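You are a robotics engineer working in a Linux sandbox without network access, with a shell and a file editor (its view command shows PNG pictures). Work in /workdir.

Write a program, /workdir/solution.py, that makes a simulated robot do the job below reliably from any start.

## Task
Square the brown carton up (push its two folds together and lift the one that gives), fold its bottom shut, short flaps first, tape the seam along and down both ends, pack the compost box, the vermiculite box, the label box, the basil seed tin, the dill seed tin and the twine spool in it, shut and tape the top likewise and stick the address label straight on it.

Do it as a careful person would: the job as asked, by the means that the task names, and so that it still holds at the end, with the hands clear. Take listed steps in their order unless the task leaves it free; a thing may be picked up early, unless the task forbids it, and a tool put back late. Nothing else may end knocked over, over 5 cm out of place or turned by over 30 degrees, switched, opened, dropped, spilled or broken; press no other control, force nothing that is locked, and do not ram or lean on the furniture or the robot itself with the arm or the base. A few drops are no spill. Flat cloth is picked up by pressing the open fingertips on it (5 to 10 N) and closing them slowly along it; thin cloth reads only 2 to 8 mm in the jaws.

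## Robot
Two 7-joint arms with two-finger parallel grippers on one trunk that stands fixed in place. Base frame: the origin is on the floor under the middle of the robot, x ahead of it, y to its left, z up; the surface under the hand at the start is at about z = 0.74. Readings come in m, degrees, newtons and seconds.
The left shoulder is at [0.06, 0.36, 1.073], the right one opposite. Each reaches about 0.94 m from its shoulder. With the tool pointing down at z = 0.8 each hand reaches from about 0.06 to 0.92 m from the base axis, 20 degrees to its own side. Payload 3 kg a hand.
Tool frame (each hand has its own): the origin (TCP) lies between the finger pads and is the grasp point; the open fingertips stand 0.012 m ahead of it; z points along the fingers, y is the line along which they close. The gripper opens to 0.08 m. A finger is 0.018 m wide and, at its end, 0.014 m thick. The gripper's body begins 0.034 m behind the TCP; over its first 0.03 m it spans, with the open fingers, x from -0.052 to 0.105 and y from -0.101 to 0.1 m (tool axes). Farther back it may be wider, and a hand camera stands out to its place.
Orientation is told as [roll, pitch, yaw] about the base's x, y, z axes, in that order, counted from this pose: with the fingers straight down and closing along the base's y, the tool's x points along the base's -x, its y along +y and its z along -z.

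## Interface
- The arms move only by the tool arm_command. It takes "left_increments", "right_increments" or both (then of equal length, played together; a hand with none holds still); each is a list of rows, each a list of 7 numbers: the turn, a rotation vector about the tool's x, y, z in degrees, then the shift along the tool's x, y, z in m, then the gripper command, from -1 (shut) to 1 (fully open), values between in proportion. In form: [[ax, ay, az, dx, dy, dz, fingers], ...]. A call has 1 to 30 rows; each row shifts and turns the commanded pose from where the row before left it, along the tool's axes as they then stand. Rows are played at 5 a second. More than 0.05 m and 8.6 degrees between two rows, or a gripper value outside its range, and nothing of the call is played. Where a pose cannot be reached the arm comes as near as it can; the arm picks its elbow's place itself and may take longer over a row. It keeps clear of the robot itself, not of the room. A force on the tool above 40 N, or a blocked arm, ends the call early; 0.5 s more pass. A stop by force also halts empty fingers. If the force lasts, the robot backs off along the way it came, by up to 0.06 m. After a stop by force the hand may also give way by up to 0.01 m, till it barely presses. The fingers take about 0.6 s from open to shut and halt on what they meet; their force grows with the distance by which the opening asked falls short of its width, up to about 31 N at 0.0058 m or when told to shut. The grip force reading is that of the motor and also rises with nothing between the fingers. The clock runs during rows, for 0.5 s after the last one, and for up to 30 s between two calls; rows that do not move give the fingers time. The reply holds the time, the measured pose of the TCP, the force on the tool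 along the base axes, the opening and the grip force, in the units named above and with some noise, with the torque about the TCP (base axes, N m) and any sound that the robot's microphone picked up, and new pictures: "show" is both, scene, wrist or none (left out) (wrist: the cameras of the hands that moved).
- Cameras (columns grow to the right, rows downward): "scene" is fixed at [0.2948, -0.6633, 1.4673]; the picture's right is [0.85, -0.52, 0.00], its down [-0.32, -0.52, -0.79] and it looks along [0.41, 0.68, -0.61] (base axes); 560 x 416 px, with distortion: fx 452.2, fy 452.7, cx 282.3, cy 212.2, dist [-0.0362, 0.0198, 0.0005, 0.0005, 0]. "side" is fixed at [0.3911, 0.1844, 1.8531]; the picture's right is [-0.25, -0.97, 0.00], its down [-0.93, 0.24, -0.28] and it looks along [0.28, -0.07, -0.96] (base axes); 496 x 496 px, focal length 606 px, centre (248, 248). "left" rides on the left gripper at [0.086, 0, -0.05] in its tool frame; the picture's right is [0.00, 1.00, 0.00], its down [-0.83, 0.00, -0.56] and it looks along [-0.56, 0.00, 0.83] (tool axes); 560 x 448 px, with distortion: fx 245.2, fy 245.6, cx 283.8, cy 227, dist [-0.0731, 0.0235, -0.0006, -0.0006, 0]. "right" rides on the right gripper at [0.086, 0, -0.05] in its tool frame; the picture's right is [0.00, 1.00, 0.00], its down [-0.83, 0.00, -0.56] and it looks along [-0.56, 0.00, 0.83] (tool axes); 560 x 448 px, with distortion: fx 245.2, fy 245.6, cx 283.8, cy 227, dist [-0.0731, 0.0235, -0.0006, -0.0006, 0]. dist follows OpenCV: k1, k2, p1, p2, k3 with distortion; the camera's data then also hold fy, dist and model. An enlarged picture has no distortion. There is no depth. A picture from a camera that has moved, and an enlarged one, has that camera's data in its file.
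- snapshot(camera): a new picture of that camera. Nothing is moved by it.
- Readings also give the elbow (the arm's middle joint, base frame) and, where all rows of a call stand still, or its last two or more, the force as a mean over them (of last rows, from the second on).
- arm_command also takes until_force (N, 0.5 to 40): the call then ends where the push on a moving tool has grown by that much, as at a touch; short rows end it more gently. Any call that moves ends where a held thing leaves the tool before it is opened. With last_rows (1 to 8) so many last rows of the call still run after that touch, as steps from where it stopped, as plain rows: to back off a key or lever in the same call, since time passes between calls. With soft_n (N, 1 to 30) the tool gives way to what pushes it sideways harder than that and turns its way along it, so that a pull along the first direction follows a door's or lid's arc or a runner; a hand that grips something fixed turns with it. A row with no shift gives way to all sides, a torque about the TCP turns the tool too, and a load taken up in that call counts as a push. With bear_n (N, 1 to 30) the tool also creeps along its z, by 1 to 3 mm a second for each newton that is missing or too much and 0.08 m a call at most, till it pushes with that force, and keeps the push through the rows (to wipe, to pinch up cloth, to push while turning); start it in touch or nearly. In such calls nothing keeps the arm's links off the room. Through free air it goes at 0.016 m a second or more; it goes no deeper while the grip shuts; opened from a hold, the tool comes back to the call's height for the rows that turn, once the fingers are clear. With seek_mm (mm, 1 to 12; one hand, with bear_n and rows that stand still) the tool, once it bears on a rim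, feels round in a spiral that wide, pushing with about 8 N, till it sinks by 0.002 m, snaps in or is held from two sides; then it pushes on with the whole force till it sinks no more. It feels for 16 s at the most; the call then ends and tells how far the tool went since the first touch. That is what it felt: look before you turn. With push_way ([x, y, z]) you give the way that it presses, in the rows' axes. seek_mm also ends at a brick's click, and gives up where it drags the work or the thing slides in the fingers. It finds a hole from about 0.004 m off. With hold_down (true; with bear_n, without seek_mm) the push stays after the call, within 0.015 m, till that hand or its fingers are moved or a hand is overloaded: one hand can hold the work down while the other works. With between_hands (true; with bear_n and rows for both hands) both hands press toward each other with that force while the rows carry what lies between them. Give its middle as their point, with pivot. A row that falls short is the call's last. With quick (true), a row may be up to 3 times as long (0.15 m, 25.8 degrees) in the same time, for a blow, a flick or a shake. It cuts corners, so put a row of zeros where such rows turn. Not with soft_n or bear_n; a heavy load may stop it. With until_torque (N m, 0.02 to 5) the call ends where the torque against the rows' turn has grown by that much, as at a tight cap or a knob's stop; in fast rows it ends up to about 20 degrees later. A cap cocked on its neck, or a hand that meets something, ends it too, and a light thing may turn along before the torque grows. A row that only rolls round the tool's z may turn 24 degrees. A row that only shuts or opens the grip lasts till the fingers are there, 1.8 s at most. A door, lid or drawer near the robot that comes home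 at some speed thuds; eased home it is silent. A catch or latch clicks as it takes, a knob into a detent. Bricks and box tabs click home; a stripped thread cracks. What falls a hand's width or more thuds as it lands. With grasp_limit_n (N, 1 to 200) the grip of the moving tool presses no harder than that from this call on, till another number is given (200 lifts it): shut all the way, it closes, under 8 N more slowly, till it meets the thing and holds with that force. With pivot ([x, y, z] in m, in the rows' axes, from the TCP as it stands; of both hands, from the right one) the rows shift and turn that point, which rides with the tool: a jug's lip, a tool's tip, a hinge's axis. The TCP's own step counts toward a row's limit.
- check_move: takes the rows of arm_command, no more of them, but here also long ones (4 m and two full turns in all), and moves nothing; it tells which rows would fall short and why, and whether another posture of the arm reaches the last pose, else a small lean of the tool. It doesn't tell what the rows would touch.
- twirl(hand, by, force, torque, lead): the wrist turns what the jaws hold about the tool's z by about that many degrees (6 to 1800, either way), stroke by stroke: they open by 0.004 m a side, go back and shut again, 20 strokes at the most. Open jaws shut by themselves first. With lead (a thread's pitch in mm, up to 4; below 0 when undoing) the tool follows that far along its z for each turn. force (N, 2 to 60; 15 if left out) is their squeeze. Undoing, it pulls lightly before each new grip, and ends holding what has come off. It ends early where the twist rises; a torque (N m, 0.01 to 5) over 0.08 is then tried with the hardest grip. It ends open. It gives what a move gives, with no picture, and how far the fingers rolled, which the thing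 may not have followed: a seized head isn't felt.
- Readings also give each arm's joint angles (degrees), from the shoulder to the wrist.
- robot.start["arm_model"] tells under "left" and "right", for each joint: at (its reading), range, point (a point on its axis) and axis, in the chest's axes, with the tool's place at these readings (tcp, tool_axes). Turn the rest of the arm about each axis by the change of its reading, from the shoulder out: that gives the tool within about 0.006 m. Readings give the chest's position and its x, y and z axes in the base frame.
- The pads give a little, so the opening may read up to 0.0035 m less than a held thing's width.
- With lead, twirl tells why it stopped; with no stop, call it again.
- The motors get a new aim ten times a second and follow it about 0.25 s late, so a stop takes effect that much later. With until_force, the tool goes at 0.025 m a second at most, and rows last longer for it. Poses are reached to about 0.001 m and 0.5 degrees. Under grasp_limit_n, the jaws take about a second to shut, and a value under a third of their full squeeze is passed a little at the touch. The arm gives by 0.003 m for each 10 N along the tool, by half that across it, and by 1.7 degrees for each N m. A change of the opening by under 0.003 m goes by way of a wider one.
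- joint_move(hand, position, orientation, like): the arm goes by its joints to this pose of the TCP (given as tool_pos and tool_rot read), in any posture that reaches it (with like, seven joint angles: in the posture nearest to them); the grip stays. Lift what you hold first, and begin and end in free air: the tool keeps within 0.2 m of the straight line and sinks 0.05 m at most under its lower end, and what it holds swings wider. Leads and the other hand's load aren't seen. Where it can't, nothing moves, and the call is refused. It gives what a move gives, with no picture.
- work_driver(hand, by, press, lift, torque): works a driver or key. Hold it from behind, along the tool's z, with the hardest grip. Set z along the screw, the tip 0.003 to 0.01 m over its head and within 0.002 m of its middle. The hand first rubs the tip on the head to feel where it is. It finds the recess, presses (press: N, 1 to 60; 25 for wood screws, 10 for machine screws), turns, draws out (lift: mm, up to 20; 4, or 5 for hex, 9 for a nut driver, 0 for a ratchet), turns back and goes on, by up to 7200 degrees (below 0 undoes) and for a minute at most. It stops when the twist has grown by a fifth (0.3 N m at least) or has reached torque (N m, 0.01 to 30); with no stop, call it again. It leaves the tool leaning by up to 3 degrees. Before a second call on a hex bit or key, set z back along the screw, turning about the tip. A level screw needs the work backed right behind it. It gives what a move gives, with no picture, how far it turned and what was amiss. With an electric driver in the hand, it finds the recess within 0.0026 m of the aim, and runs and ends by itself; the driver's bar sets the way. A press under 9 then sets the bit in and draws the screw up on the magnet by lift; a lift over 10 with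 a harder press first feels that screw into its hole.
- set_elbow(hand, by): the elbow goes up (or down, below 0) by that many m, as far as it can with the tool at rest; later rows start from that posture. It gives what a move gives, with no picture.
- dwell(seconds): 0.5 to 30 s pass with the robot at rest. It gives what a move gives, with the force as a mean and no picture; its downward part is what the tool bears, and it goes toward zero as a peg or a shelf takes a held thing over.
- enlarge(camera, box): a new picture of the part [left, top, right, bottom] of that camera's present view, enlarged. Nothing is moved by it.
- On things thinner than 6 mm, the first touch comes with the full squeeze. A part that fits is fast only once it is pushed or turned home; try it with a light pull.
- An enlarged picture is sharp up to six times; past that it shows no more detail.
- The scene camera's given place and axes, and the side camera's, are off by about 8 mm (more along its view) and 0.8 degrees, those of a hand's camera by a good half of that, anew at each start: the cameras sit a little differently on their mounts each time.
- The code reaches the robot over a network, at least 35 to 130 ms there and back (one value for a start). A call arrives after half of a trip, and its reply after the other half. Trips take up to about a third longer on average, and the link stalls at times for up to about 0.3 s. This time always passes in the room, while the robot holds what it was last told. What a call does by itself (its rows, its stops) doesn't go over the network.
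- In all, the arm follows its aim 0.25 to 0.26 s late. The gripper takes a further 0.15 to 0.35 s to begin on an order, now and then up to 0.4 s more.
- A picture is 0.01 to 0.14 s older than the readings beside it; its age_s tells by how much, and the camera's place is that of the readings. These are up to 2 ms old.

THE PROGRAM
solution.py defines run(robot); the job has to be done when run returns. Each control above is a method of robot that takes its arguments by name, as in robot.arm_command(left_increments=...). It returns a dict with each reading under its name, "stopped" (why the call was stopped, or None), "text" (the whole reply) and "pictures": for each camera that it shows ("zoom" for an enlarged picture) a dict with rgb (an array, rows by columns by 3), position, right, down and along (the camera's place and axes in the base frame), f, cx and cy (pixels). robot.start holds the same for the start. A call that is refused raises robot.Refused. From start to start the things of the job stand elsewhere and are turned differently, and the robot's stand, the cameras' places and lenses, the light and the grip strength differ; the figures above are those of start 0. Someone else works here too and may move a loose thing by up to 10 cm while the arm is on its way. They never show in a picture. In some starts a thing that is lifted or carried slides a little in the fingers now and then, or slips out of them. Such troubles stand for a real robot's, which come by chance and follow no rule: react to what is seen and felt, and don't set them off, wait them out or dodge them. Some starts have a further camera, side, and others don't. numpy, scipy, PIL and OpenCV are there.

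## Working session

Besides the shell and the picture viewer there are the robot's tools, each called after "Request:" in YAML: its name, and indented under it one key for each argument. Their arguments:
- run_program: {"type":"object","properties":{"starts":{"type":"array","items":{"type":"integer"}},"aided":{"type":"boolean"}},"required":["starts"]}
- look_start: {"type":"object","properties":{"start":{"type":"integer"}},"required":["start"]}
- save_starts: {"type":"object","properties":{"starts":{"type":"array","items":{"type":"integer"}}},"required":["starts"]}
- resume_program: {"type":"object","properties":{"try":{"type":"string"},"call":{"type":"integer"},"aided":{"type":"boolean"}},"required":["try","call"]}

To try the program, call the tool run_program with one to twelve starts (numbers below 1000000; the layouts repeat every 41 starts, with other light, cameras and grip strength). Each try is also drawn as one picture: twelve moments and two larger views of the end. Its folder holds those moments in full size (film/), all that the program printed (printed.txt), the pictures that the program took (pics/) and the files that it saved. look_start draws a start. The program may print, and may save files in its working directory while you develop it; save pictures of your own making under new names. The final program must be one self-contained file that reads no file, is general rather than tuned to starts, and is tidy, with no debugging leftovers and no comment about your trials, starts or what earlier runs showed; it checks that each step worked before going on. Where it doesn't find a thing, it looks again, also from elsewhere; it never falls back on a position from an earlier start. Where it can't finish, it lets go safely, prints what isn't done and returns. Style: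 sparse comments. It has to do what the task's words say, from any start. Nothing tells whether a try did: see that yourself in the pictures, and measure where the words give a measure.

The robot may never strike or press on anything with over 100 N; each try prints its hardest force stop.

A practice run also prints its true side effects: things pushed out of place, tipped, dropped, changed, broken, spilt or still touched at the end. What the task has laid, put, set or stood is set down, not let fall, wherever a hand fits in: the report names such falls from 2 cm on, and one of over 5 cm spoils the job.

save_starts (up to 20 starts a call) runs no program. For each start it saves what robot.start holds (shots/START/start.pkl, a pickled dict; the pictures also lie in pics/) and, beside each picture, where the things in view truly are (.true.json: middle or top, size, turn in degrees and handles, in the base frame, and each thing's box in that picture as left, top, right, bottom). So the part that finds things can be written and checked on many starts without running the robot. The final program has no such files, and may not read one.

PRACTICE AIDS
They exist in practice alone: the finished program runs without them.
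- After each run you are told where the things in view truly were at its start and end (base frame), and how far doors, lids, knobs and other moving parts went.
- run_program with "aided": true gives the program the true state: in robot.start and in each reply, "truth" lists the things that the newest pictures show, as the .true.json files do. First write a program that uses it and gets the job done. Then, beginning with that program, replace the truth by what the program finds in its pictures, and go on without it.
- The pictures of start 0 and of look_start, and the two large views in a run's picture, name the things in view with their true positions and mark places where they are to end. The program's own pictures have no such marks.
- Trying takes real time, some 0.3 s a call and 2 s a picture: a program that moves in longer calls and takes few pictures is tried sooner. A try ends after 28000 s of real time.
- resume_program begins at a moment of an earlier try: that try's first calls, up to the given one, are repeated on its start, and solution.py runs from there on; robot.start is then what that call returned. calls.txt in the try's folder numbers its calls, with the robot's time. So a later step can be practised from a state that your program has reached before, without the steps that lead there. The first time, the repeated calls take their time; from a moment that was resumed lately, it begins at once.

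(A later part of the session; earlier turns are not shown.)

View /workdir/tmp/a.png

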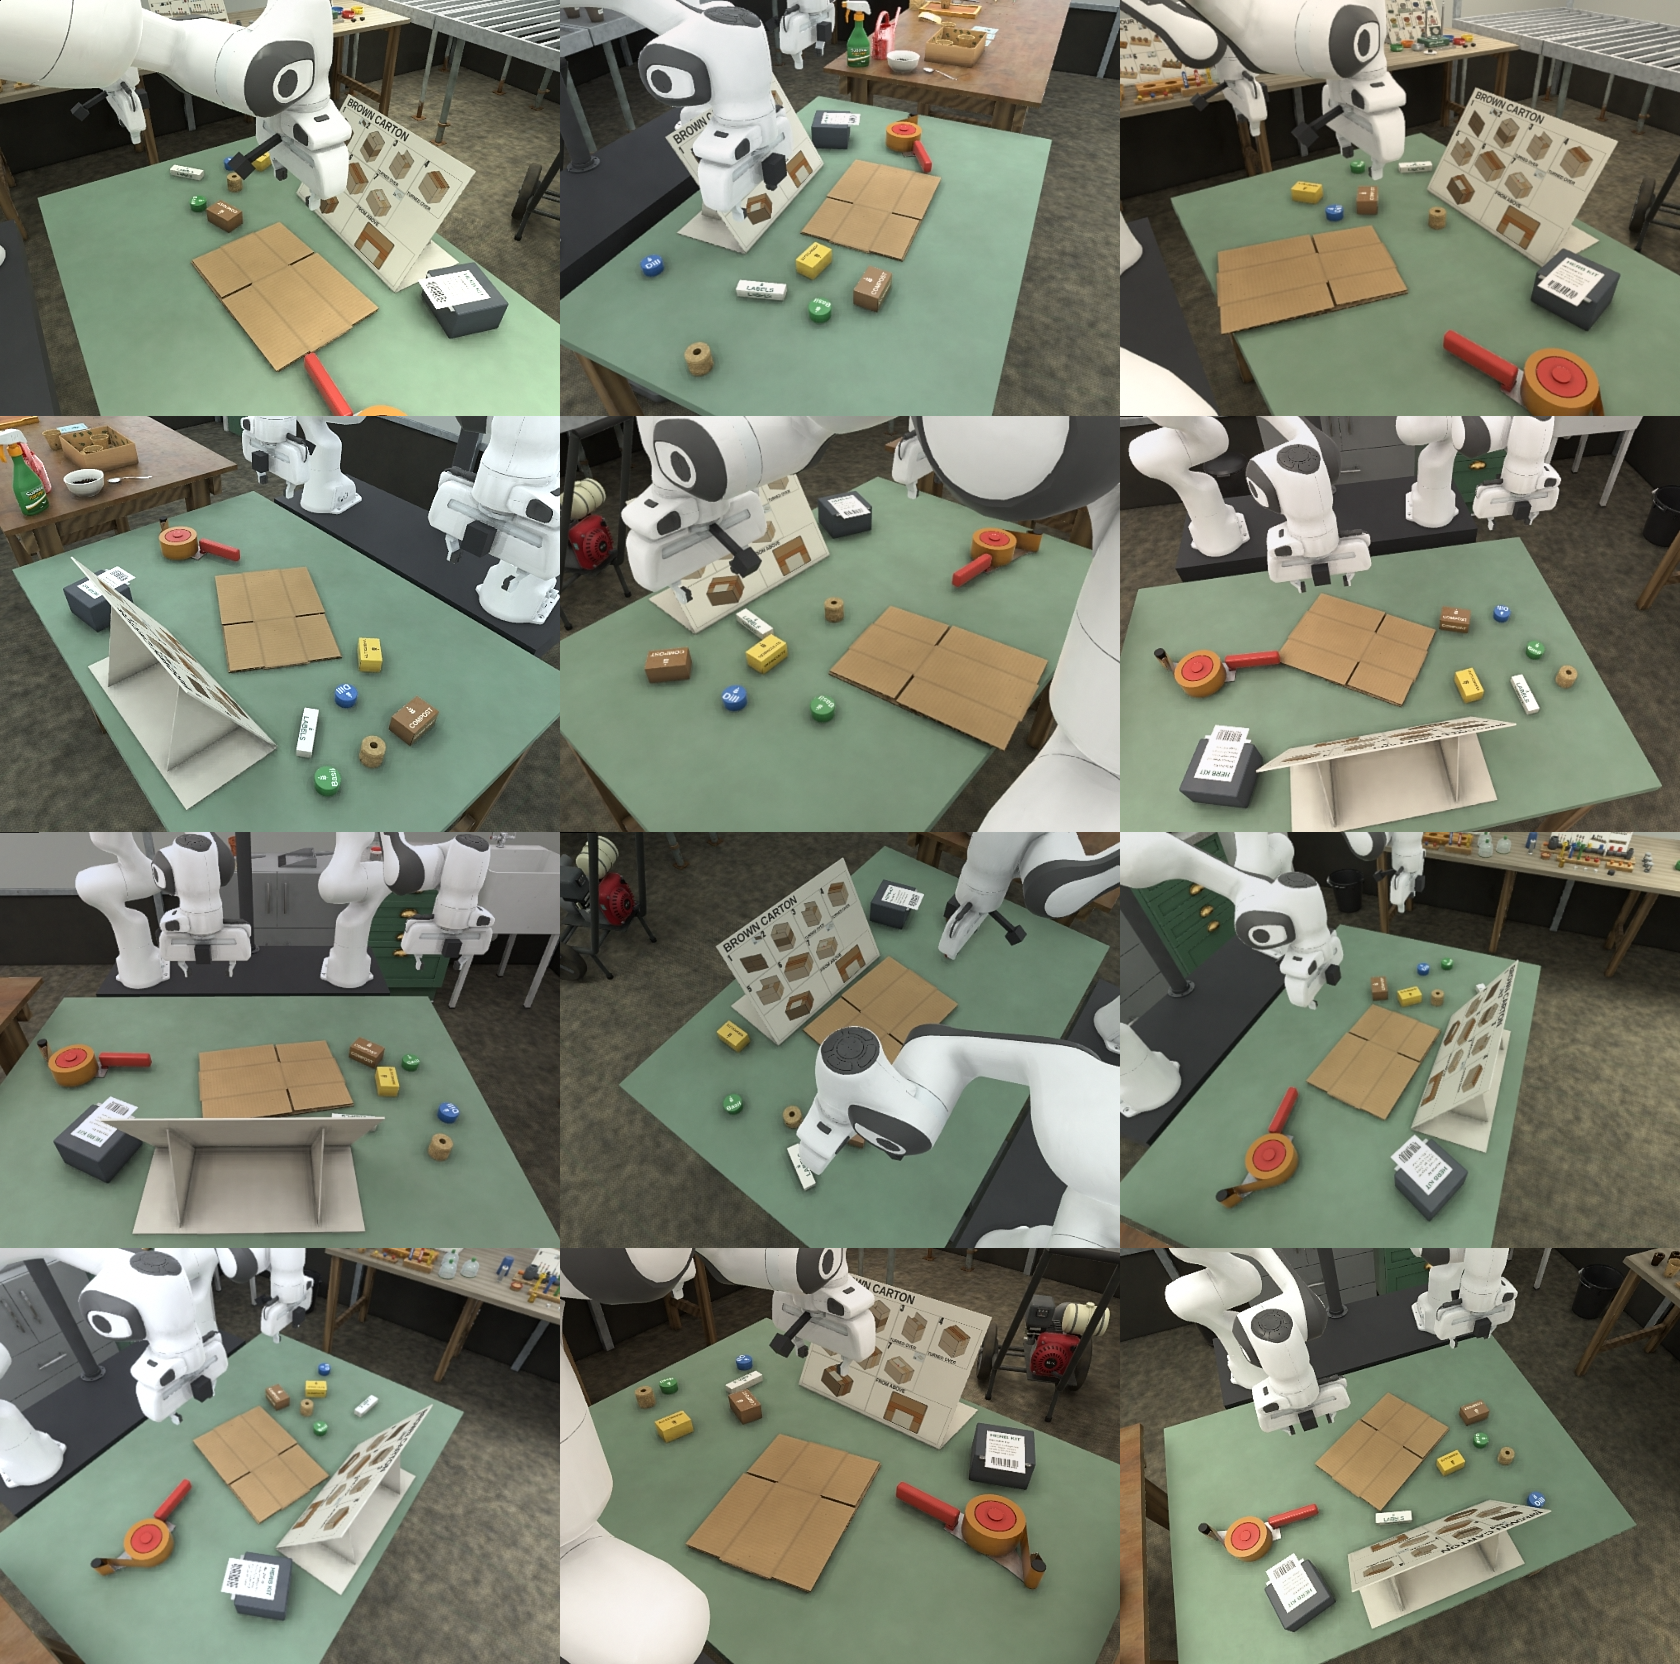

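View /workdir/tmp/b.png

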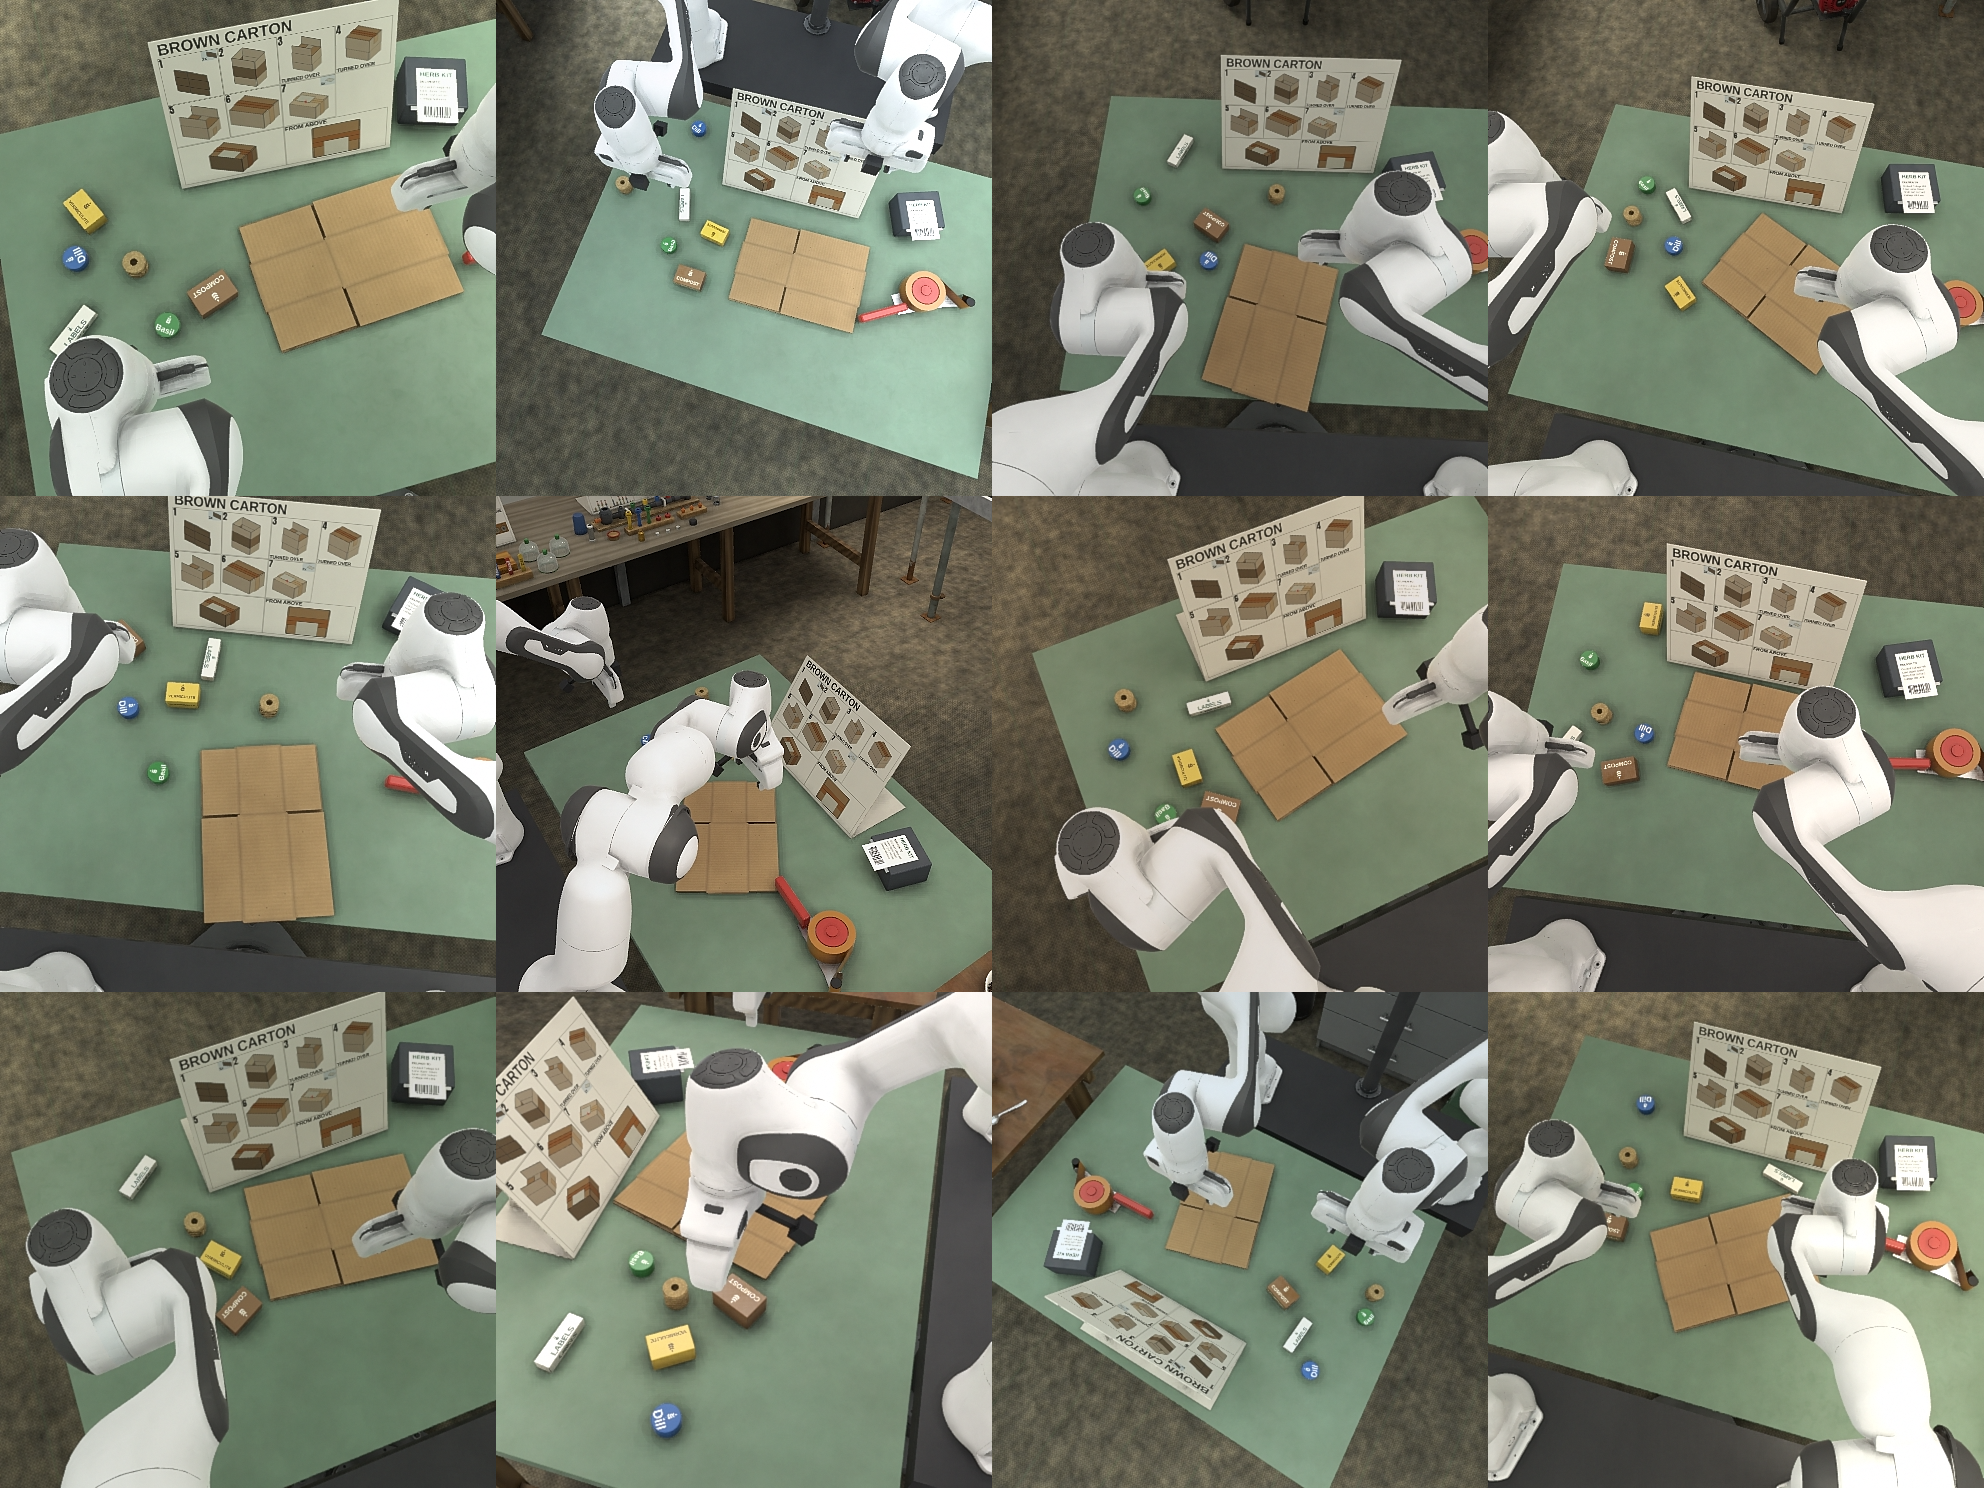

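```bash
cd /workdir; cat > tools/summ.py <<'E'
import json,pickle,glob,os,numpy as np
def truth(s):
    T={}
    for f in glob.glob(f'/workdir/shots/{s}/pics/*.true.json'):
        d=json.load(open(f))
        for k,v in d.items():
            if isinstance(v,list):
                for x in v: T[x['name']]=x
    return T
if __name__=='__main__':
  names=set()
  for s in range(41):
    if not os.path.exists(f'shots/{s}'): continue
    T=truth(s); names|=set(T)
    st=pickle.load(open(f'shots/{s}/start.pkl','rb'))
    def g(n):
        x=T.get(n)
        if not x: return '-'
        c=x.get('centre',x.get('top'))
        return f"({c[0]:.2f},{c[1]:.2f},{c[2]:.3f}|{x.get('yaw',0):.0f})"
    print(s,'S' if 'side' in st['pictures'] else ' ','C',g('brown carton'),'bw',g('brown carton back wall'),'lab',g('address label'),'comp',g('compost box'),'lf',g('leaflet'),'gun',g('tape gun'), len(T))
  print(names)
E
python3 tools/summ.py
```

```text
0 S C (0.63,0.00,0.742|-86) bw (0.64,-0.15,0.751|0) lab (0.89,-0.32,0.815|-108) comp (0.64,0.19,0.760|109) lf - gun - 16
1 S C (0.69,0.10,0.742|92) bw (0.69,0.25,0.751|0) lab (0.46,0.45,0.815|110) comp (0.80,-0.12,0.760|89) lf (0.39,0.08,0.873|92) gun - 16
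2 S C - bw (0.34,0.09,0.751|0) lab (0.78,-0.30,0.815|-78) comp (0.66,0.23,0.760|57) lf - gun - 16
3 S C (0.60,0.09,0.742|-117) bw (0.53,-0.05,0.751|0) lab (0.86,-0.26,0.815|-79) comp (0.56,0.45,0.760|-177) lf - gun - 16
4 S C - bw (0.33,-0.01,0.751|0) lab (0.90,-0.30,0.815|-115) comp (0.80,0.35,0.760|49) lf - gun - 16
5 S C (0.61,0.09,0.742|-123) bw (0.53,-0.03,0.751|0) lab (0.85,-0.28,0.815|-107) comp (0.55,0.30,0.760|68) lf - gun - 16
6 S C (0.56,0.17,0.742|-80) bw (0.59,0.02,0.751|0) lab (0.77,-0.25,0.815|-115) comp (0.49,0.35,0.760|52) lf - gun - 16
7 S C (0.61,0.08,0.742|-98) bw (0.59,-0.07,0.751|0) lab (0.77,-0.36,0.815|-75) comp (0.47,0.30,0.760|108) lf - gun - 16
8 S C (0.62,0.04,0.742|-98) bw (0.59,-0.11,0.751|0) lab (0.83,-0.33,0.815|-116) comp (0.51,0.22,0.760|117) lf - gun - 16
9 S C (0.66,0.03,0.742|163) bw (0.51,0.07,0.751|0) lab (0.81,-0.26,0.815|-63) comp (0.48,0.28,0.760|-25) lf - gun - 16
10 S C (0.55,-0.18,0.742|-164) bw (0.41,-0.22,0.751|0) lab (0.81,-0.49,0.815|-65) comp (0.63,0.09,0.760|70) lf - gun - 16
11 S C (0.48,0.02,0.742|-58) bw (0.56,-0.11,0.751|0) lab (0.84,-0.39,0.815|-75) comp (0.52,0.27,0.760|-88) lf - gun - 16
12 S C (0.58,-0.07,0.742|-165) bw (0.44,-0.11,0.751|0) lab (0.91,-0.45,0.815|-61) comp (0.57,0.17,0.760|90) lf - gun - 16
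13 S C (0.53,0.03,0.742|165) bw - lab (0.77,-0.34,0.815|-91) comp (0.52,0.38,0.760|-53) lf (0.86,-0.04,0.873|-96) gun - 16
14 S C (0.56,0.08,0.742|-85) bw (0.57,-0.07,0.751|0) lab (0.78,-0.37,0.815|-76) comp (0.60,0.27,0.760|31) lf - gun - 16
15 S C (0.65,0.06,0.742|-103) bw (0.62,-0.09,0.751|0) lab (0.77,-0.25,0.815|-73) comp (0.45,0.40,0.760|-8) lf - gun - 16
16 S C (0.59,0.01,0.742|-93) bw (0.58,-0.14,0.751|0) lab (0.79,-0.39,0.815|-66) comp (0.48,0.19,0.760|153) lf - gun - 16
17 S C (0.55,-0.07,0.742|-90) bw (0.55,-0.22,0.751|0) lab (0.74,-0.39,0.815|-83) comp (0.53,0.10,0.760|82) lf - gun - 16
18 S C - bw (0.38,0.01,0.751|0) lab (0.74,-0.34,0.815|-108) comp (0.67,0.16,0.760|-28) lf - gun - 16
19 S C (0.74,0.06,0.742|88) bw (0.75,0.20,0.751|0) lab (0.38,0.39,0.815|88) comp (0.62,-0.15,0.760|82) lf (0.39,0.06,0.873|100) gun - 16
20 S C - bw (0.47,-0.24,0.751|0) lab (0.86,-0.46,0.815|-107) comp (0.64,0.25,0.760|130) lf - gun - 16
21 S C (0.54,-0.02,0.742|-96) bw (0.53,-0.17,0.751|0) lab (0.75,-0.38,0.815|-117) comp (0.58,0.24,0.760|-170) lf (0.86,-0.07,0.873|-101) gun - 16
22 S C (0.64,0.01,0.742|-99) bw (0.62,-0.14,0.751|0) lab (0.88,-0.34,0.815|-83) comp (0.48,0.37,0.760|17) lf (0.90,0.00,0.873|-99) gun - 16
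23 S C (0.51,-0.08,0.742|-109) bw (0.46,-0.22,0.751|0) lab (0.74,-0.53,0.815|-58) comp (0.49,0.23,0.760|-38) lf - gun - 16
24 S C (0.58,-0.08,0.742|-95) bw (0.57,-0.23,0.751|0) lab (0.82,-0.44,0.815|-93) comp (0.60,0.19,0.760|54) lf - gun - 16
25 S C (0.55,-0.03,0.742|-113) bw (0.49,-0.17,0.751|0) lab (0.83,-0.36,0.815|-91) comp (0.47,0.20,0.760|-2) lf - gun - 16
26 S C (0.62,-0.11,0.742|-156) bw (0.48,-0.17,0.751|0) lab (0.88,-0.38,0.815|-108) comp (0.52,0.21,0.760|-65) lf - gun - 16
27 S C (0.66,-0.02,0.742|-116) bw (0.60,-0.16,0.751|0) lab (0.84,-0.34,0.815|-106) comp (0.63,0.28,0.760|-82) lf - gun - 16
28 S C (0.56,-0.05,0.742|-121) bw (0.48,-0.18,0.751|0) lab (0.73,-0.39,0.815|-104) comp (0.67,0.27,0.760|115) lf (0.88,-0.09,0.873|-91) gun - 16
29 S C - bw (0.50,-0.18,0.751|0) lab (0.76,-0.48,0.815|-103) comp (0.47,0.10,0.760|-153) lf - gun - 16
30 S C (0.61,-0.07,0.742|-89) bw (0.62,-0.22,0.751|0) lab (0.84,-0.43,0.815|-75) comp (0.65,0.24,0.760|97) lf - gun - 16
31 S C (0.71,0.05,0.742|88) bw (0.72,0.20,0.751|0) lab (0.55,0.41,0.815|71) comp (0.82,-0.16,0.760|104) lf (0.46,0.09,0.873|90) gun - 16
32 S C (0.59,0.03,0.742|-85) bw (0.60,-0.12,0.751|0) lab (0.79,-0.28,0.815|-96) comp (0.58,0.27,0.760|38) lf - gun - 16
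33 S C (0.59,0.01,0.742|1) bw - lab (0.43,0.40,0.815|76) comp (0.78,-0.22,0.760|76) lf (0.36,0.08,0.873|90) gun - 16
34 S C (0.63,0.01,0.742|-111) bw (0.58,-0.13,0.751|0) lab (0.78,-0.42,0.815|-100) comp (0.72,0.19,0.760|-5) lf - gun - 16
35 S C (0.50,0.10,0.742|-159) bw (0.36,0.04,0.751|0) lab (0.78,-0.27,0.815|-72) comp (0.61,0.49,0.760|6) lf - gun - 16
36 S C (0.58,0.01,0.742|-91) bw (0.58,-0.14,0.751|0) lab (0.81,-0.30,0.815|-99) comp (0.58,0.27,0.760|117) lf - gun - 16
37 S C (0.58,-0.06,0.742|-69) bw (0.64,-0.20,0.751|0) lab (0.78,-0.45,0.815|-98) comp (0.59,0.13,0.760|178) lf - gun - 16
38 S C (0.61,-0.12,0.742|-95) bw (0.60,-0.26,0.751|0) lab (0.82,-0.43,0.815|-90) comp (0.72,0.33,0.760|110) lf - gun - 16
39 S C (0.65,0.01,0.742|-102) bw (0.61,-0.14,0.751|0) lab (0.85,-0.37,0.815|-67) comp (0.63,0.38,0.760|44) lf - gun - 16
{'basil seed tin', 'address label', 'brown carton right wall', 'brown carton back wall', 'vermiculite box', 'brown carton left bottom flap', 'red tape gun', 'brown carton right bottom flap', 'brown carton', 'label box', 'brown carton left wall', 'brown carton front bottom flap', 'brown carton left top flap', 'brown carton inside', 'leaflet', 'brown carton back bottom flap', 'label feeder', 'brown carton right top flap', 'dill seed tin', 'brown carton front top flap', 'compost box', 'brown carton back top flap', 'twine spool'}
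```

Request:
save_starts:
  starts: [40,41,42,43,82,83]

```text
shots/40: start.pkl, pics/000_scene.true.json, pics/000_right.true.json, pics/000_left.true.json, pics/000_side.true.json
shots/41: start.pkl, pics/000_scene.true.json, pics/000_right.true.json, pics/000_left.true.json, pics/000_side.true.json
shots/42: start.pkl, pics/000_scene.true.json, pics/000_right.true.json, pics/000_left.true.json, pics/000_side.true.json
shots/43: start.pkl, pics/000_scene.true.json, pics/000_right.true.json, pics/000_left.true.json, pics/000_side.true.json
shots/82: start.pkl, pics/000_scene.true.json, pics/000_right.true.json, pics/000_left.true.json, pics/000_side.true.json
shots/83: start.pkl, pics/000_scene.true.json, pics/000_right.true.json, pics/000_left.true.json, pics/000_side.true.json
```

```bash
cd /workdir; cat > tmp/x.py <<'E'
import sys; sys.path.insert(0,'tools')
from summ import *
seen={}
for s in list(range(44))+[82,83]:
    T=truth(s)
    for k,v in T.items():
        if k not in seen: seen[k]=(s,v)
    if 'red tape gun' in T: print(s,T['red tape gun'])
for k,v in seen.items(): print(v)
for s in (0,41,82,1,42,83):
    T=truth(s); print(s,T.get('brown carton'),T.get('compost box'))
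    st=pickle.load(open(f'shots/{s}/start.pkl','rb')); print(st['left_tool_pos'],st['right_tool_pos'],st['chest position'],list(st['pictures']), st['pictures']['scene']['position'])
E
python3 tmp/x.py
```

```text
4 {'name': 'red tape gun', 'centre': [0.526, -0.403, 0.769], 'size': [0.307, 0.125, 0.058], 'yaw': -96.0, 'tilt': 0, 'foot_top_z': [0.74, 0.798], 'handles': [[0.518, -0.308, 0.769]]}
11 {'name': 'red tape gun', 'centre': [0.668, -0.441, 0.769], 'size': [0.307, 0.125, 0.058], 'yaw': -93.0, 'tilt': 0, 'foot_top_z': [0.74, 0.798], 'handles': [[0.655, -0.347, 0.769]], 'box': [-3, 237, 11, 255]}
15 {'name': 'red tape gun', 'centre': [0.534, -0.341, 0.769], 'size': [0.307, 0.125, 0.058], 'yaw': -72.0, 'tilt': 0, 'foot_top_z': [0.74, 0.798], 'handles': [[0.488, -0.258, 0.769]]}
19 {'name': 'red tape gun', 'centre': [0.738, 0.463, 0.769], 'size': [0.307, 0.125, 0.058], 'yaw': 90.0, 'tilt': 0, 'foot_top_z': [0.74, 0.798], 'handles': [[0.756, 0.369, 0.769]], 'box': [311, 186, 491, 268]}
29 {'name': 'red tape gun', 'centre': [0.47, -0.546, 0.769], 'size': [0.307, 0.125, 0.058], 'yaw': -78.0, 'tilt': 0, 'foot_top_z': [0.74, 0.798], 'handles': [[0.433, -0.458, 0.769]]}
37 {'name': 'red tape gun', 'centre': [0.534, -0.439, 0.769], 'size': [0.307, 0.125, 0.058], 'yaw': -84.0, 'tilt': 0, 'foot_top_z': [0.74, 0.798], 'handles': [[0.507, -0.348, 0.769]]}
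40 {'name': 'red tape gun', 'centre': [0.452, -0.418, 0.769], 'size': [0.307, 0.125, 0.058], 'yaw': -94.0, 'tilt': 0, 'foot_top_z': [0.74, 0.798], 'handles': [[0.44, -0.324, 0.769]]}
43 {'name': 'red tape gun', 'centre': [0.586, -0.391, 0.769], 'size': [0.307, 0.125, 0.058], 'yaw': -73.0, 'tilt': 0, 'foot_top_z': [0.74, 0.798], 'handles': [[0.542, -0.307, 0.769]]}
(0, {'name': 'brown carton', 'centre': [0.634, 0.004, 0.742], 'size': [0.21, 0.101, 0.004], 'yaw': -86.0, 'tilt': 0, 'foot_top_z': [0.74, 0.743], 'box': [45, 214, 166, 266]})
(0, {'name': 'compost box', 'centre': [0.635, 0.193, 0.76], 'size': [0.078, 0.052, 0.04], 'yaw': 109.0, 'tilt': 0, 'foot_top_z': [0.74, 0.78], 'box': [168, 226, 234, 279]})
(0, {'name': 'brown carton inside', 'top': [0.589, 0.001, 0.818], 'size': [0.198, 0.138], 'yaw': -86.0})
(0, {'name': 'vermiculite box', 'centre': [0.852, 0.389, 0.758], 'size': [0.07, 0.045, 0.036], 'yaw': -154.0, 'tilt': 0, 'foot_top_z': [0.74, 0.776], 'box': [302, 313, 336, 351]})
(0, {'name': 'label box', 'centre': [0.634, 0.453, 0.75], 'size': [0.098, 0.028, 0.02], 'yaw': -50.0, 'tilt': 0, 'foot_top_z': [0.74, 0.76], 'box': [338, 223, 403, 271]})
(0, {'name': 'basil seed tin', 'centre': [0.6, 0.285, 0.752], 'size': [0.045, 0.045, 0.025], 'yaw': -125.0, 'tilt': 0, 'foot_top_z': [0.74, 0.765], 'box': [245, 216, 277, 249]})
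(0, {'name': 'dill seed tin', 'centre': [0.766, 0.424, 0.752], 'size': [0.045, 0.045, 0.025], 'yaw': 13.0, 'tilt': 0, 'foot_top_z': [0.74, 0.765], 'box': [328, 291, 355, 317]})
(0, {'name': 'twine spool', 'centre': [0.725, 0.318, 0.76], 'size': [0.042, 0.042, 0.04], 'yaw': -132.0, 'tilt': 0, 'foot_top_z': [0.74, 0.78], 'box': [272, 276, 297, 309]})
(0, {'name': 'address label', 'centre': [0.89, -0.315, 0.815], 'size': [0.076, 0.114, 0.0], 'yaw': -108.0, 'tilt': 0, 'foot_top_z': [0.814, 0.816], 'box': [-4, 366, 8, 381]})
(0, {'name': 'brown carton back wall', 'centre': [0.644, -0.146, 0.751], 'moves': 'turns', 'axis': [-1.0, -0.06, 0.0], 'pivot': [0.65, -0.25, 0.749], 'now': 178.0, 'shut_open': [90.0, 0.0], 'box': [-3, 224, 84, 277]})
(0, {'name': 'brown carton back bottom flap', 'centre': [0.555, -0.151, 0.751], 'handles': [[0.527, -0.187, 0.751]], 'moves': 'turns', 'axis': [0.06, -1.0, 0.0], 'pivot': [0.593, -0.149, 0.751], 'now': 0.0, 'shut_open': [90.0, 0.0], 'box': [-3, 178, 46, 228]})
(0, {'name': 'brown carton right wall', 'centre': [0.646, -0.176, 0.744], 'moves': 'turns', 'axis': [-1.0, -0.06, 0.0], 'pivot': [0.641, -0.101, 0.743], 'now': 2.0, 'shut_open': [90.0, 0.0]})
(0, {'name': 'brown carton right bottom flap', 'centre': [0.561, -0.181, 0.744], 'handles': [[0.53, -0.159, 0.744]], 'moves': 'turns', 'axis': [-0.06, 1.0, -0.03], 'pivot': [0.599, -0.179, 0.744], 'now': -0.0, 'shut_open': [90.0, 0.0]})
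(0, {'name': 'brown carton back top flap', 'centre': [0.732, -0.14, 0.751], 'handles': [[0.762, -0.138, 0.751]], 'moves': 'turns', 'axis': [-0.06, 1.0, 0.0], 'pivot': [0.694, -0.142, 0.751], 'now': 0.0, 'shut_open': [90.0, 0.0], 'box': [-3, 272, 102, 306]})
(0, {'name': 'brown carton right top flap', 'centre': [0.73, -0.17, 0.744], 'handles': [[0.76, -0.168, 0.744]], 'moves': 'turns', 'axis': [0.06, -1.0, 0.03], 'pivot': [0.692, -0.173, 0.744], 'now': -0.0, 'shut_open': [90.0, 0.0]})
(0, {'name': 'brown carton front bottom flap', 'centre': [0.545, -0.002, 0.742], 'handles': [[0.513, 0.03, 0.742]], 'moves': 'turns', 'axis': [-0.06, 1.0, 0.0], 'pivot': [0.583, 0.001, 0.742], 'now': 0.0, 'shut_open': [90.0, 0.0], 'box': [-3, 166, 140, 222]})
(1, {'name': 'leaflet', 'centre': [0.392, 0.081, 0.873], 'size': [0.42, 0.193, 0.265], 'yaw': 92.0, 'tilt': 0, 'foot_top_z': [0.74, 1.005], 'box': [-10, -7, 406, 138]})
(1, {'name': 'label feeder', 'centre': [0.436, 0.445, 0.777], 'size': [0.12, 0.118, 0.075], 'yaw': 110.0, 'tilt': 0, 'foot_top_z': [0.74, 0.815], 'box': [394, 11, 547, 161]})
(1, {'name': 'brown carton front top flap', 'centre': [0.605, 0.094, 0.742], 'handles': [[0.575, 0.093, 0.742]], 'moves': 'turns', 'axis': [-0.03, 1.0, 0.0], 'pivot': [0.643, 0.096, 0.742], 'now': 0.0, 'shut_open': [90.0, 0.0], 'box': [145, 175, 267, 217]})
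(1, {'name': 'brown carton left top flap', 'centre': [0.61, 0.064, 0.748], 'handles': [[0.58, 0.063, 0.748]], 'moves': 'turns', 'axis': [0.03, -1.0, -0.03], 'pivot': [0.648, 0.066, 0.748], 'now': 0.0, 'shut_open': [90.0, 0.0], 'box': [145, 181, 237, 222]})
(1, {'name': 'brown carton left wall', 'centre': [0.694, 0.067, 0.748], 'moves': 'turns', 'axis': [1.0, 0.03, 0.0], 'pivot': [0.692, 0.142, 0.749], 'now': 2.0, 'shut_open': [90.0, 0.0], 'box': [157, 220, 244, 261]})
(2, {'name': 'brown carton left bottom flap', 'centre': [0.533, 0.125, 0.748], 'handles': [[0.517, 0.16, 0.749]], 'moves': 'turns', 'axis': [-0.97, 0.24, 0.03], 'pivot': [0.524, 0.088, 0.748], 'now': 0.0, 'shut_open': [90.0, 0.0], 'box': [97, 188, 161, 274]})
(4, {'name': 'red tape gun', 'centre': [0.526, -0.403, 0.769], 'size': [0.307, 0.125, 0.058], 'yaw': -96.0, 'tilt': 0, 'foot_top_z': [0.74, 0.798], 'handles': [[0.518, -0.308, 0.769]]})
0 {'name': 'brown carton', 'centre': [0.634, 0.004, 0.742], 'size': [0.21, 0.101, 0.004], 'yaw': -86.0, 'tilt': 0, 'foot_top_z': [0.74, 0.743], 'box': [45, 214, 166, 266]} {'name': 'compost box', 'centre': [0.635, 0.193, 0.76], 'size': [0.078, 0.052, 0.04], 'yaw': 109.0, 'tilt': 0, 'foot_top_z': [0.74, 0.78], 'box': [168, 226, 234, 279]}
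[0.474, 0.3208, 0.9934] [0.6166, -0.166, 1.0683] [-0.0001, -0.0001, 1.073] ['scene', 'right', 'left', 'side'] [ 0.2948 -0.6633  1.4673]
41 {'name': 'brown carton', 'centre': [0.634, 0.004, 0.742], 'size': [0.21, 0.101, 0.004], 'yaw': -86.0, 'tilt': 0, 'foot_top_z': [0.74, 0.743], 'box': [98, 226, 190, 266]} {'name': 'compost box', 'centre': [0.635, 0.192, 0.76], 'size': [0.078, 0.052, 0.04], 'yaw': 109.0, 'tilt': 0, 'foot_top_z': [0.74, 0.78], 'box': [195, 235, 245, 276]}
[0.4082, 0.3152, 1.0739] [0.5005, -0.1422, 1.0346] [-0.0001, 0.0001, 1.0729] ['scene', 'right', 'left', 'side'] [0.3896 0.6768 1.636 ]
82 {'name': 'brown carton', 'centre': [0.634, 0.004, 0.742], 'size': [0.21, 0.101, 0.004], 'yaw': -86.0, 'tilt': 0, 'foot_top_z': [0.74, 0.743], 'box': [14, 192, 128, 242]} {'name': 'compost box', 'centre': [0.635, 0.192, 0.76], 'size': [0.078, 0.052, 0.04], 'yaw': 109.0, 'tilt': 0, 'foot_top_z': [0.74, 0.78], 'box': [124, 204, 188, 253]}
[0.4866, 0.4039, 1.0496] [0.5708, -0.119, 1.0825] [-0.0, -0.0001, 1.0731] ['scene', 'right', 'left', 'side'] [ 0.186  -0.6254  1.4349]
1 {'name': 'brown carton', 'centre': [0.693, 0.097, 0.742], 'size': [0.21, 0.101, 0.004], 'yaw': 92.0, 'tilt': 0, 'foot_top_z': [0.74, 0.743]} {'name': 'compost box', 'centre': [0.8, -0.12, 0.76], 'size': [0.078, 0.052, 0.04], 'yaw': 89.0, 'tilt': 0, 'foot_top_z': [0.74, 0.78], 'box': [99, 268, 151, 299]}
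[0.4877, 0.2228, 1.079] [0.634, -0.2376, 1.0088] [-0.0001, -0.0001, 1.073] ['scene', 'right', 'left', 'side'] [ 1.0242 -0.7403  1.4382]
42 {'name': 'brown carton', 'centre': [0.693, 0.097, 0.742], 'size': [0.21, 0.101, 0.004], 'yaw': 92.0, 'tilt': 0, 'foot_top_z': [0.74, 0.743]} {'name': 'compost box', 'centre': [0.8, -0.12, 0.76], 'size': [0.078, 0.052, 0.04], 'yaw': 89.0, 'tilt': 0, 'foot_top_z': [0.74, 0.78], 'box': [44, 274, 112, 311]}
[0.5452, 0.2532, 0.9936] [0.5701, -0.2723, 1.0447] [0.0, 0.0001, 1.073] ['scene', 'right', 'left', 'side'] [ 1.2922 -0.9292  1.6291]
83 {'name': 'brown carton', 'centre': [0.694, 0.097, 0.742], 'size': [0.21, 0.101, 0.004], 'yaw': 92.0, 'tilt': 0, 'foot_top_z': [0.74, 0.743]} {'name': 'compost box', 'centre': [0.8, -0.12, 0.76], 'size': [0.078, 0.052, 0.04], 'yaw': 89.0, 'tilt': 0, 'foot_top_z': [0.74, 0.78], 'box': [55, 265, 128, 306]}
[0.5956, 0.1855, 0.976] [0.6133, -0.2291, 1.071] [-0.0001, -0.0, 1.0731] ['scene', 'right', 'left', 'side'] [0.9982 0.5432 1.7166]
```

Request:
look_start:
  start: 1

```text
t: 0.0
left_tool_pos: [0.4877, 0.2228, 1.079]
left_tool_rot: [0.0, 0.0, 0.0]
left_contact_force: [0.1, 0.2, -0.5]
left_ft_torque: [-0.01, 0.01, 0.01]
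left_finger_gap: 0.0799
left_gripper_force: 0.0
left_joint angles: [10.0, -17.4, 7.3, 136.1, 2.5, 61.2, 15.8]
left_elbow: [0.0401, 0.3515, 1.3995]
right_tool_pos: [0.634, -0.2376, 1.0088]
right_tool_rot: [0.0, 0.0, 0.0]
right_contact_force: [0.1, -0.6, 0.2]
right_ft_torque: [0.0, -0.03, 0.02]
right_finger_gap: 0.0802
right_gripper_force: 0.0
right_joint angles: [7.4, 10.3, 4.8, 114.9, -1.0, 54.9, 12.7]
right_elbow: [0.197, -0.3352, 1.3695]
chest position: [-0.0001, -0.0001, 1.073]
chest axes: [[1.0, 0.0004, 0.0], [-0.0004, 1.0, 0.0], [0.0, 0.0, 1.0]]
pictures: runs/004_start1/pics/000_scene.png, runs/004_start1/pics/000_right.png, runs/004_start1/pics/000_left.png, runs/004_start1/pics/000_side.png
```

```bash
cd /workdir; python3 -c "
from PIL import Image
ims=[Image.open(f'runs/004_start1/pics/000_{c}.png') for c in ('scene','side','left','right')]
o=Image.new('RGB',(1120,992))
for i,m in enumerate(ims): o.paste(m,((i%2)*560,(i//2)*496))
o.save('tmp/a.png')
"; ls runs runs/*
```

```text
runs:
004_start1

runs/004_start1:
pics
```

View /workdir/tmp/a.png

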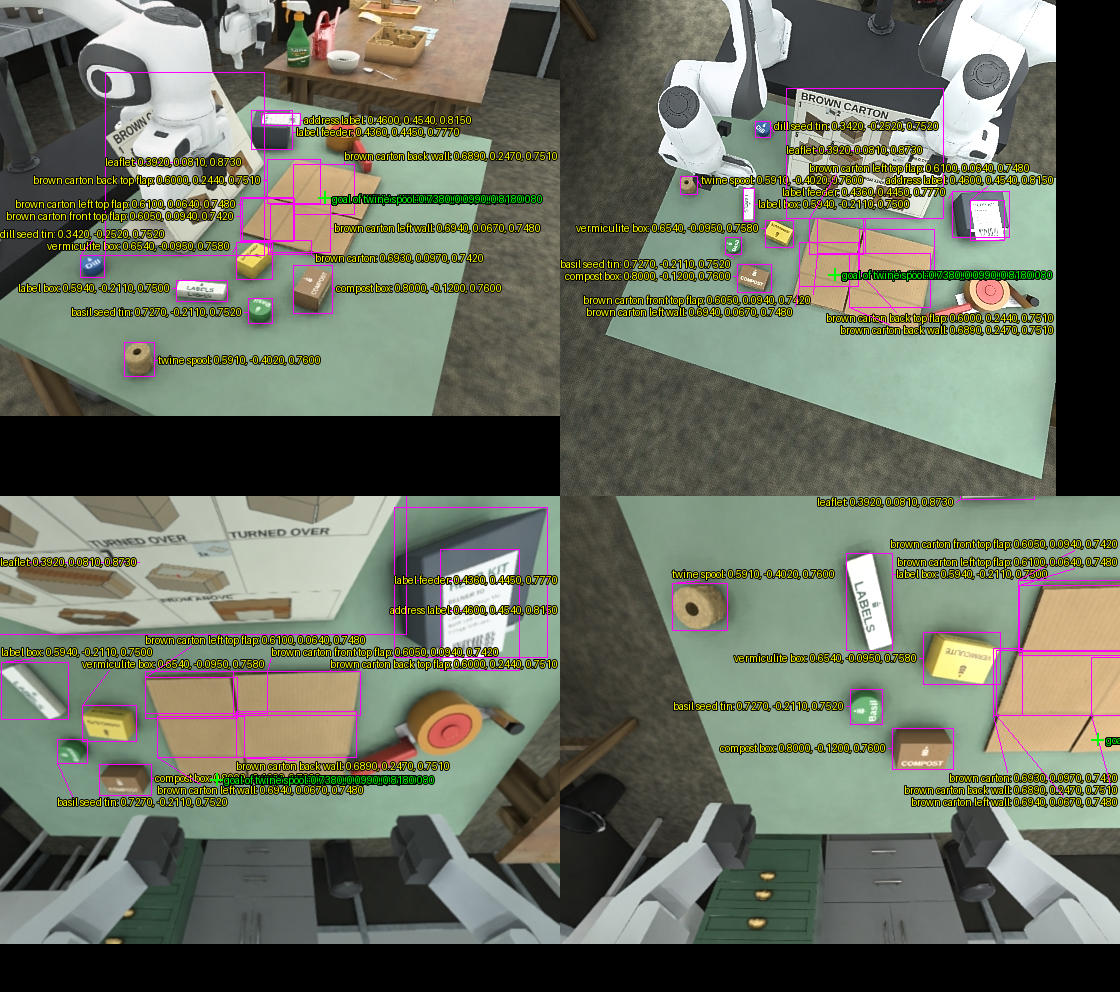

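```bash
cd /workdir
cat > lib0.py <<'E'
import math
import numpy as np
import cv2
from scipy.spatial.transform import Rotation as Rot

R0 = np.diag([-1.0, 1.0, -1.0])
def V(*a): return np.array(a, float)
def unit(v):
    v=np.asarray(v,float); return v/np.linalg.norm(v)
def rpy(r,p,y): return Rot.from_euler('xyz',[r,p,y],degrees=True).as_matrix()@R0
def rot(axis,deg): return Rot.from_rotvec(unit(axis)*math.radians(deg)).as_matrix()
def frame(z,y):
    z=unit(z); y=np.asarray(y,float); y=unit(y-z*(y@z)); return np.column_stack([np.cross(y,z),y,z])

class Bot:
    def __init__(s,robot):
        s.r=robot; s.last=robot.start; s.grip={'left':1.0,'right':1.0}
    def pos(s,h): return V(*s.last[h+'_tool_pos'])
    def ori(s,h): return rpy(*s.last[h+'_tool_rot'])
    def force(s,h): return V(*s.last[h+'_contact_force'])
    def rows(s,h,way,step=0.04,turn=8.0):
        p,R=s.pos(h),s.ori(h); out=[]
        for w in way:
            q,Q=w[0],w[1]
            if len(w)>2 and w[2] is not None: s.grip[h]=w[2]
            q=p if q is None else np.asarray(q,float); Q=R if Q is None else Q
            rv=Rot.from_matrix(R.T@Q).as_rotvec()
            n=max(1,math.ceil(max(np.linalg.norm(q-p)/step,np.degrees(np.linalg.norm(rv))/turn)))
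            d=(q-p)/n
            for i in range(n):
                out.append([*np.degrees(rv/n),*(R.T@d),s.grip[h]])
                R=R@Rot.from_rotvec(rv/n).as_matrix()
            p=q
        return [[float(x) for x in r] for r in out]
    def go(s,step=0.04,turn=8.0,left=None,right=None,**kw):
        rr={h:s.rows(h,w,step,turn) for h,w in (('left',left),('right',right)) if w}
        n=max(len(x) for x in rr.values())
        for h in rr: rr[h]+=[[0,0,0,0,0,0,s.grip[h]]]*(n-len(rr[h]))
        for i in range(0,n,30):
            k=dict(kw)
            if i+30<n: k.pop('show',None)
            s.last=s.r.arm_command(**{h+'_increments':x[i:i+30] for h,x in rr.items()},**k)
            if s.last['stopped']:
                print('stopped',s.last['stopped']); break
        return s.last
    def say(s,tag=''):
        l=s.last
        print(tag,'t',l['t'],*[f"| {h[0]} {l[h+'_tool_pos']} {l[h+'_tool_rot']} F{l[h+'_contact_force']} g{l[h+'_finger_gap']}" for h in('left','right')])
E
cat > exp.py <<'E'
def run(robot):
    b=Bot(robot)
    r=robot.enlarge(camera='side',box=[140,0,410,200]); print(r['text'])
    print(r.keys())
    r=robot.enlarge(camera='side',box=[150,25,280,125])
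    r=robot.enlarge(camera='side',box=[270,10,400,110])
    r=robot.enlarge(camera='side',box=[160,95,290,195])
    r=robot.enlarge(camera='side',box=[270,75,400,175])
    r=robot.enlarge(camera='side',box=[385,50,475,140])
    b.go(right=[(V(0.62,-0.42,1.0),rpy(0,34,0))],show='both'); b.say(); print(b.last['text'])
    print(b.last.get('truth'))
    b.go(right=[(V(0.55,-0.45,0.95),rpy(0,0,0))],show='wrist'); b.say()
    b.go(right=[(V(0.52,-0.45,0.86),rpy(0,-25,0))],show='wrist'); b.say()
    b.go(right=[(V(0.76,-0.3,0.90),rpy(0,-10,0))],show='wrist'); b.say()
E
cat lib0.py exp.py > solution.py
```

```text
(no output)
```

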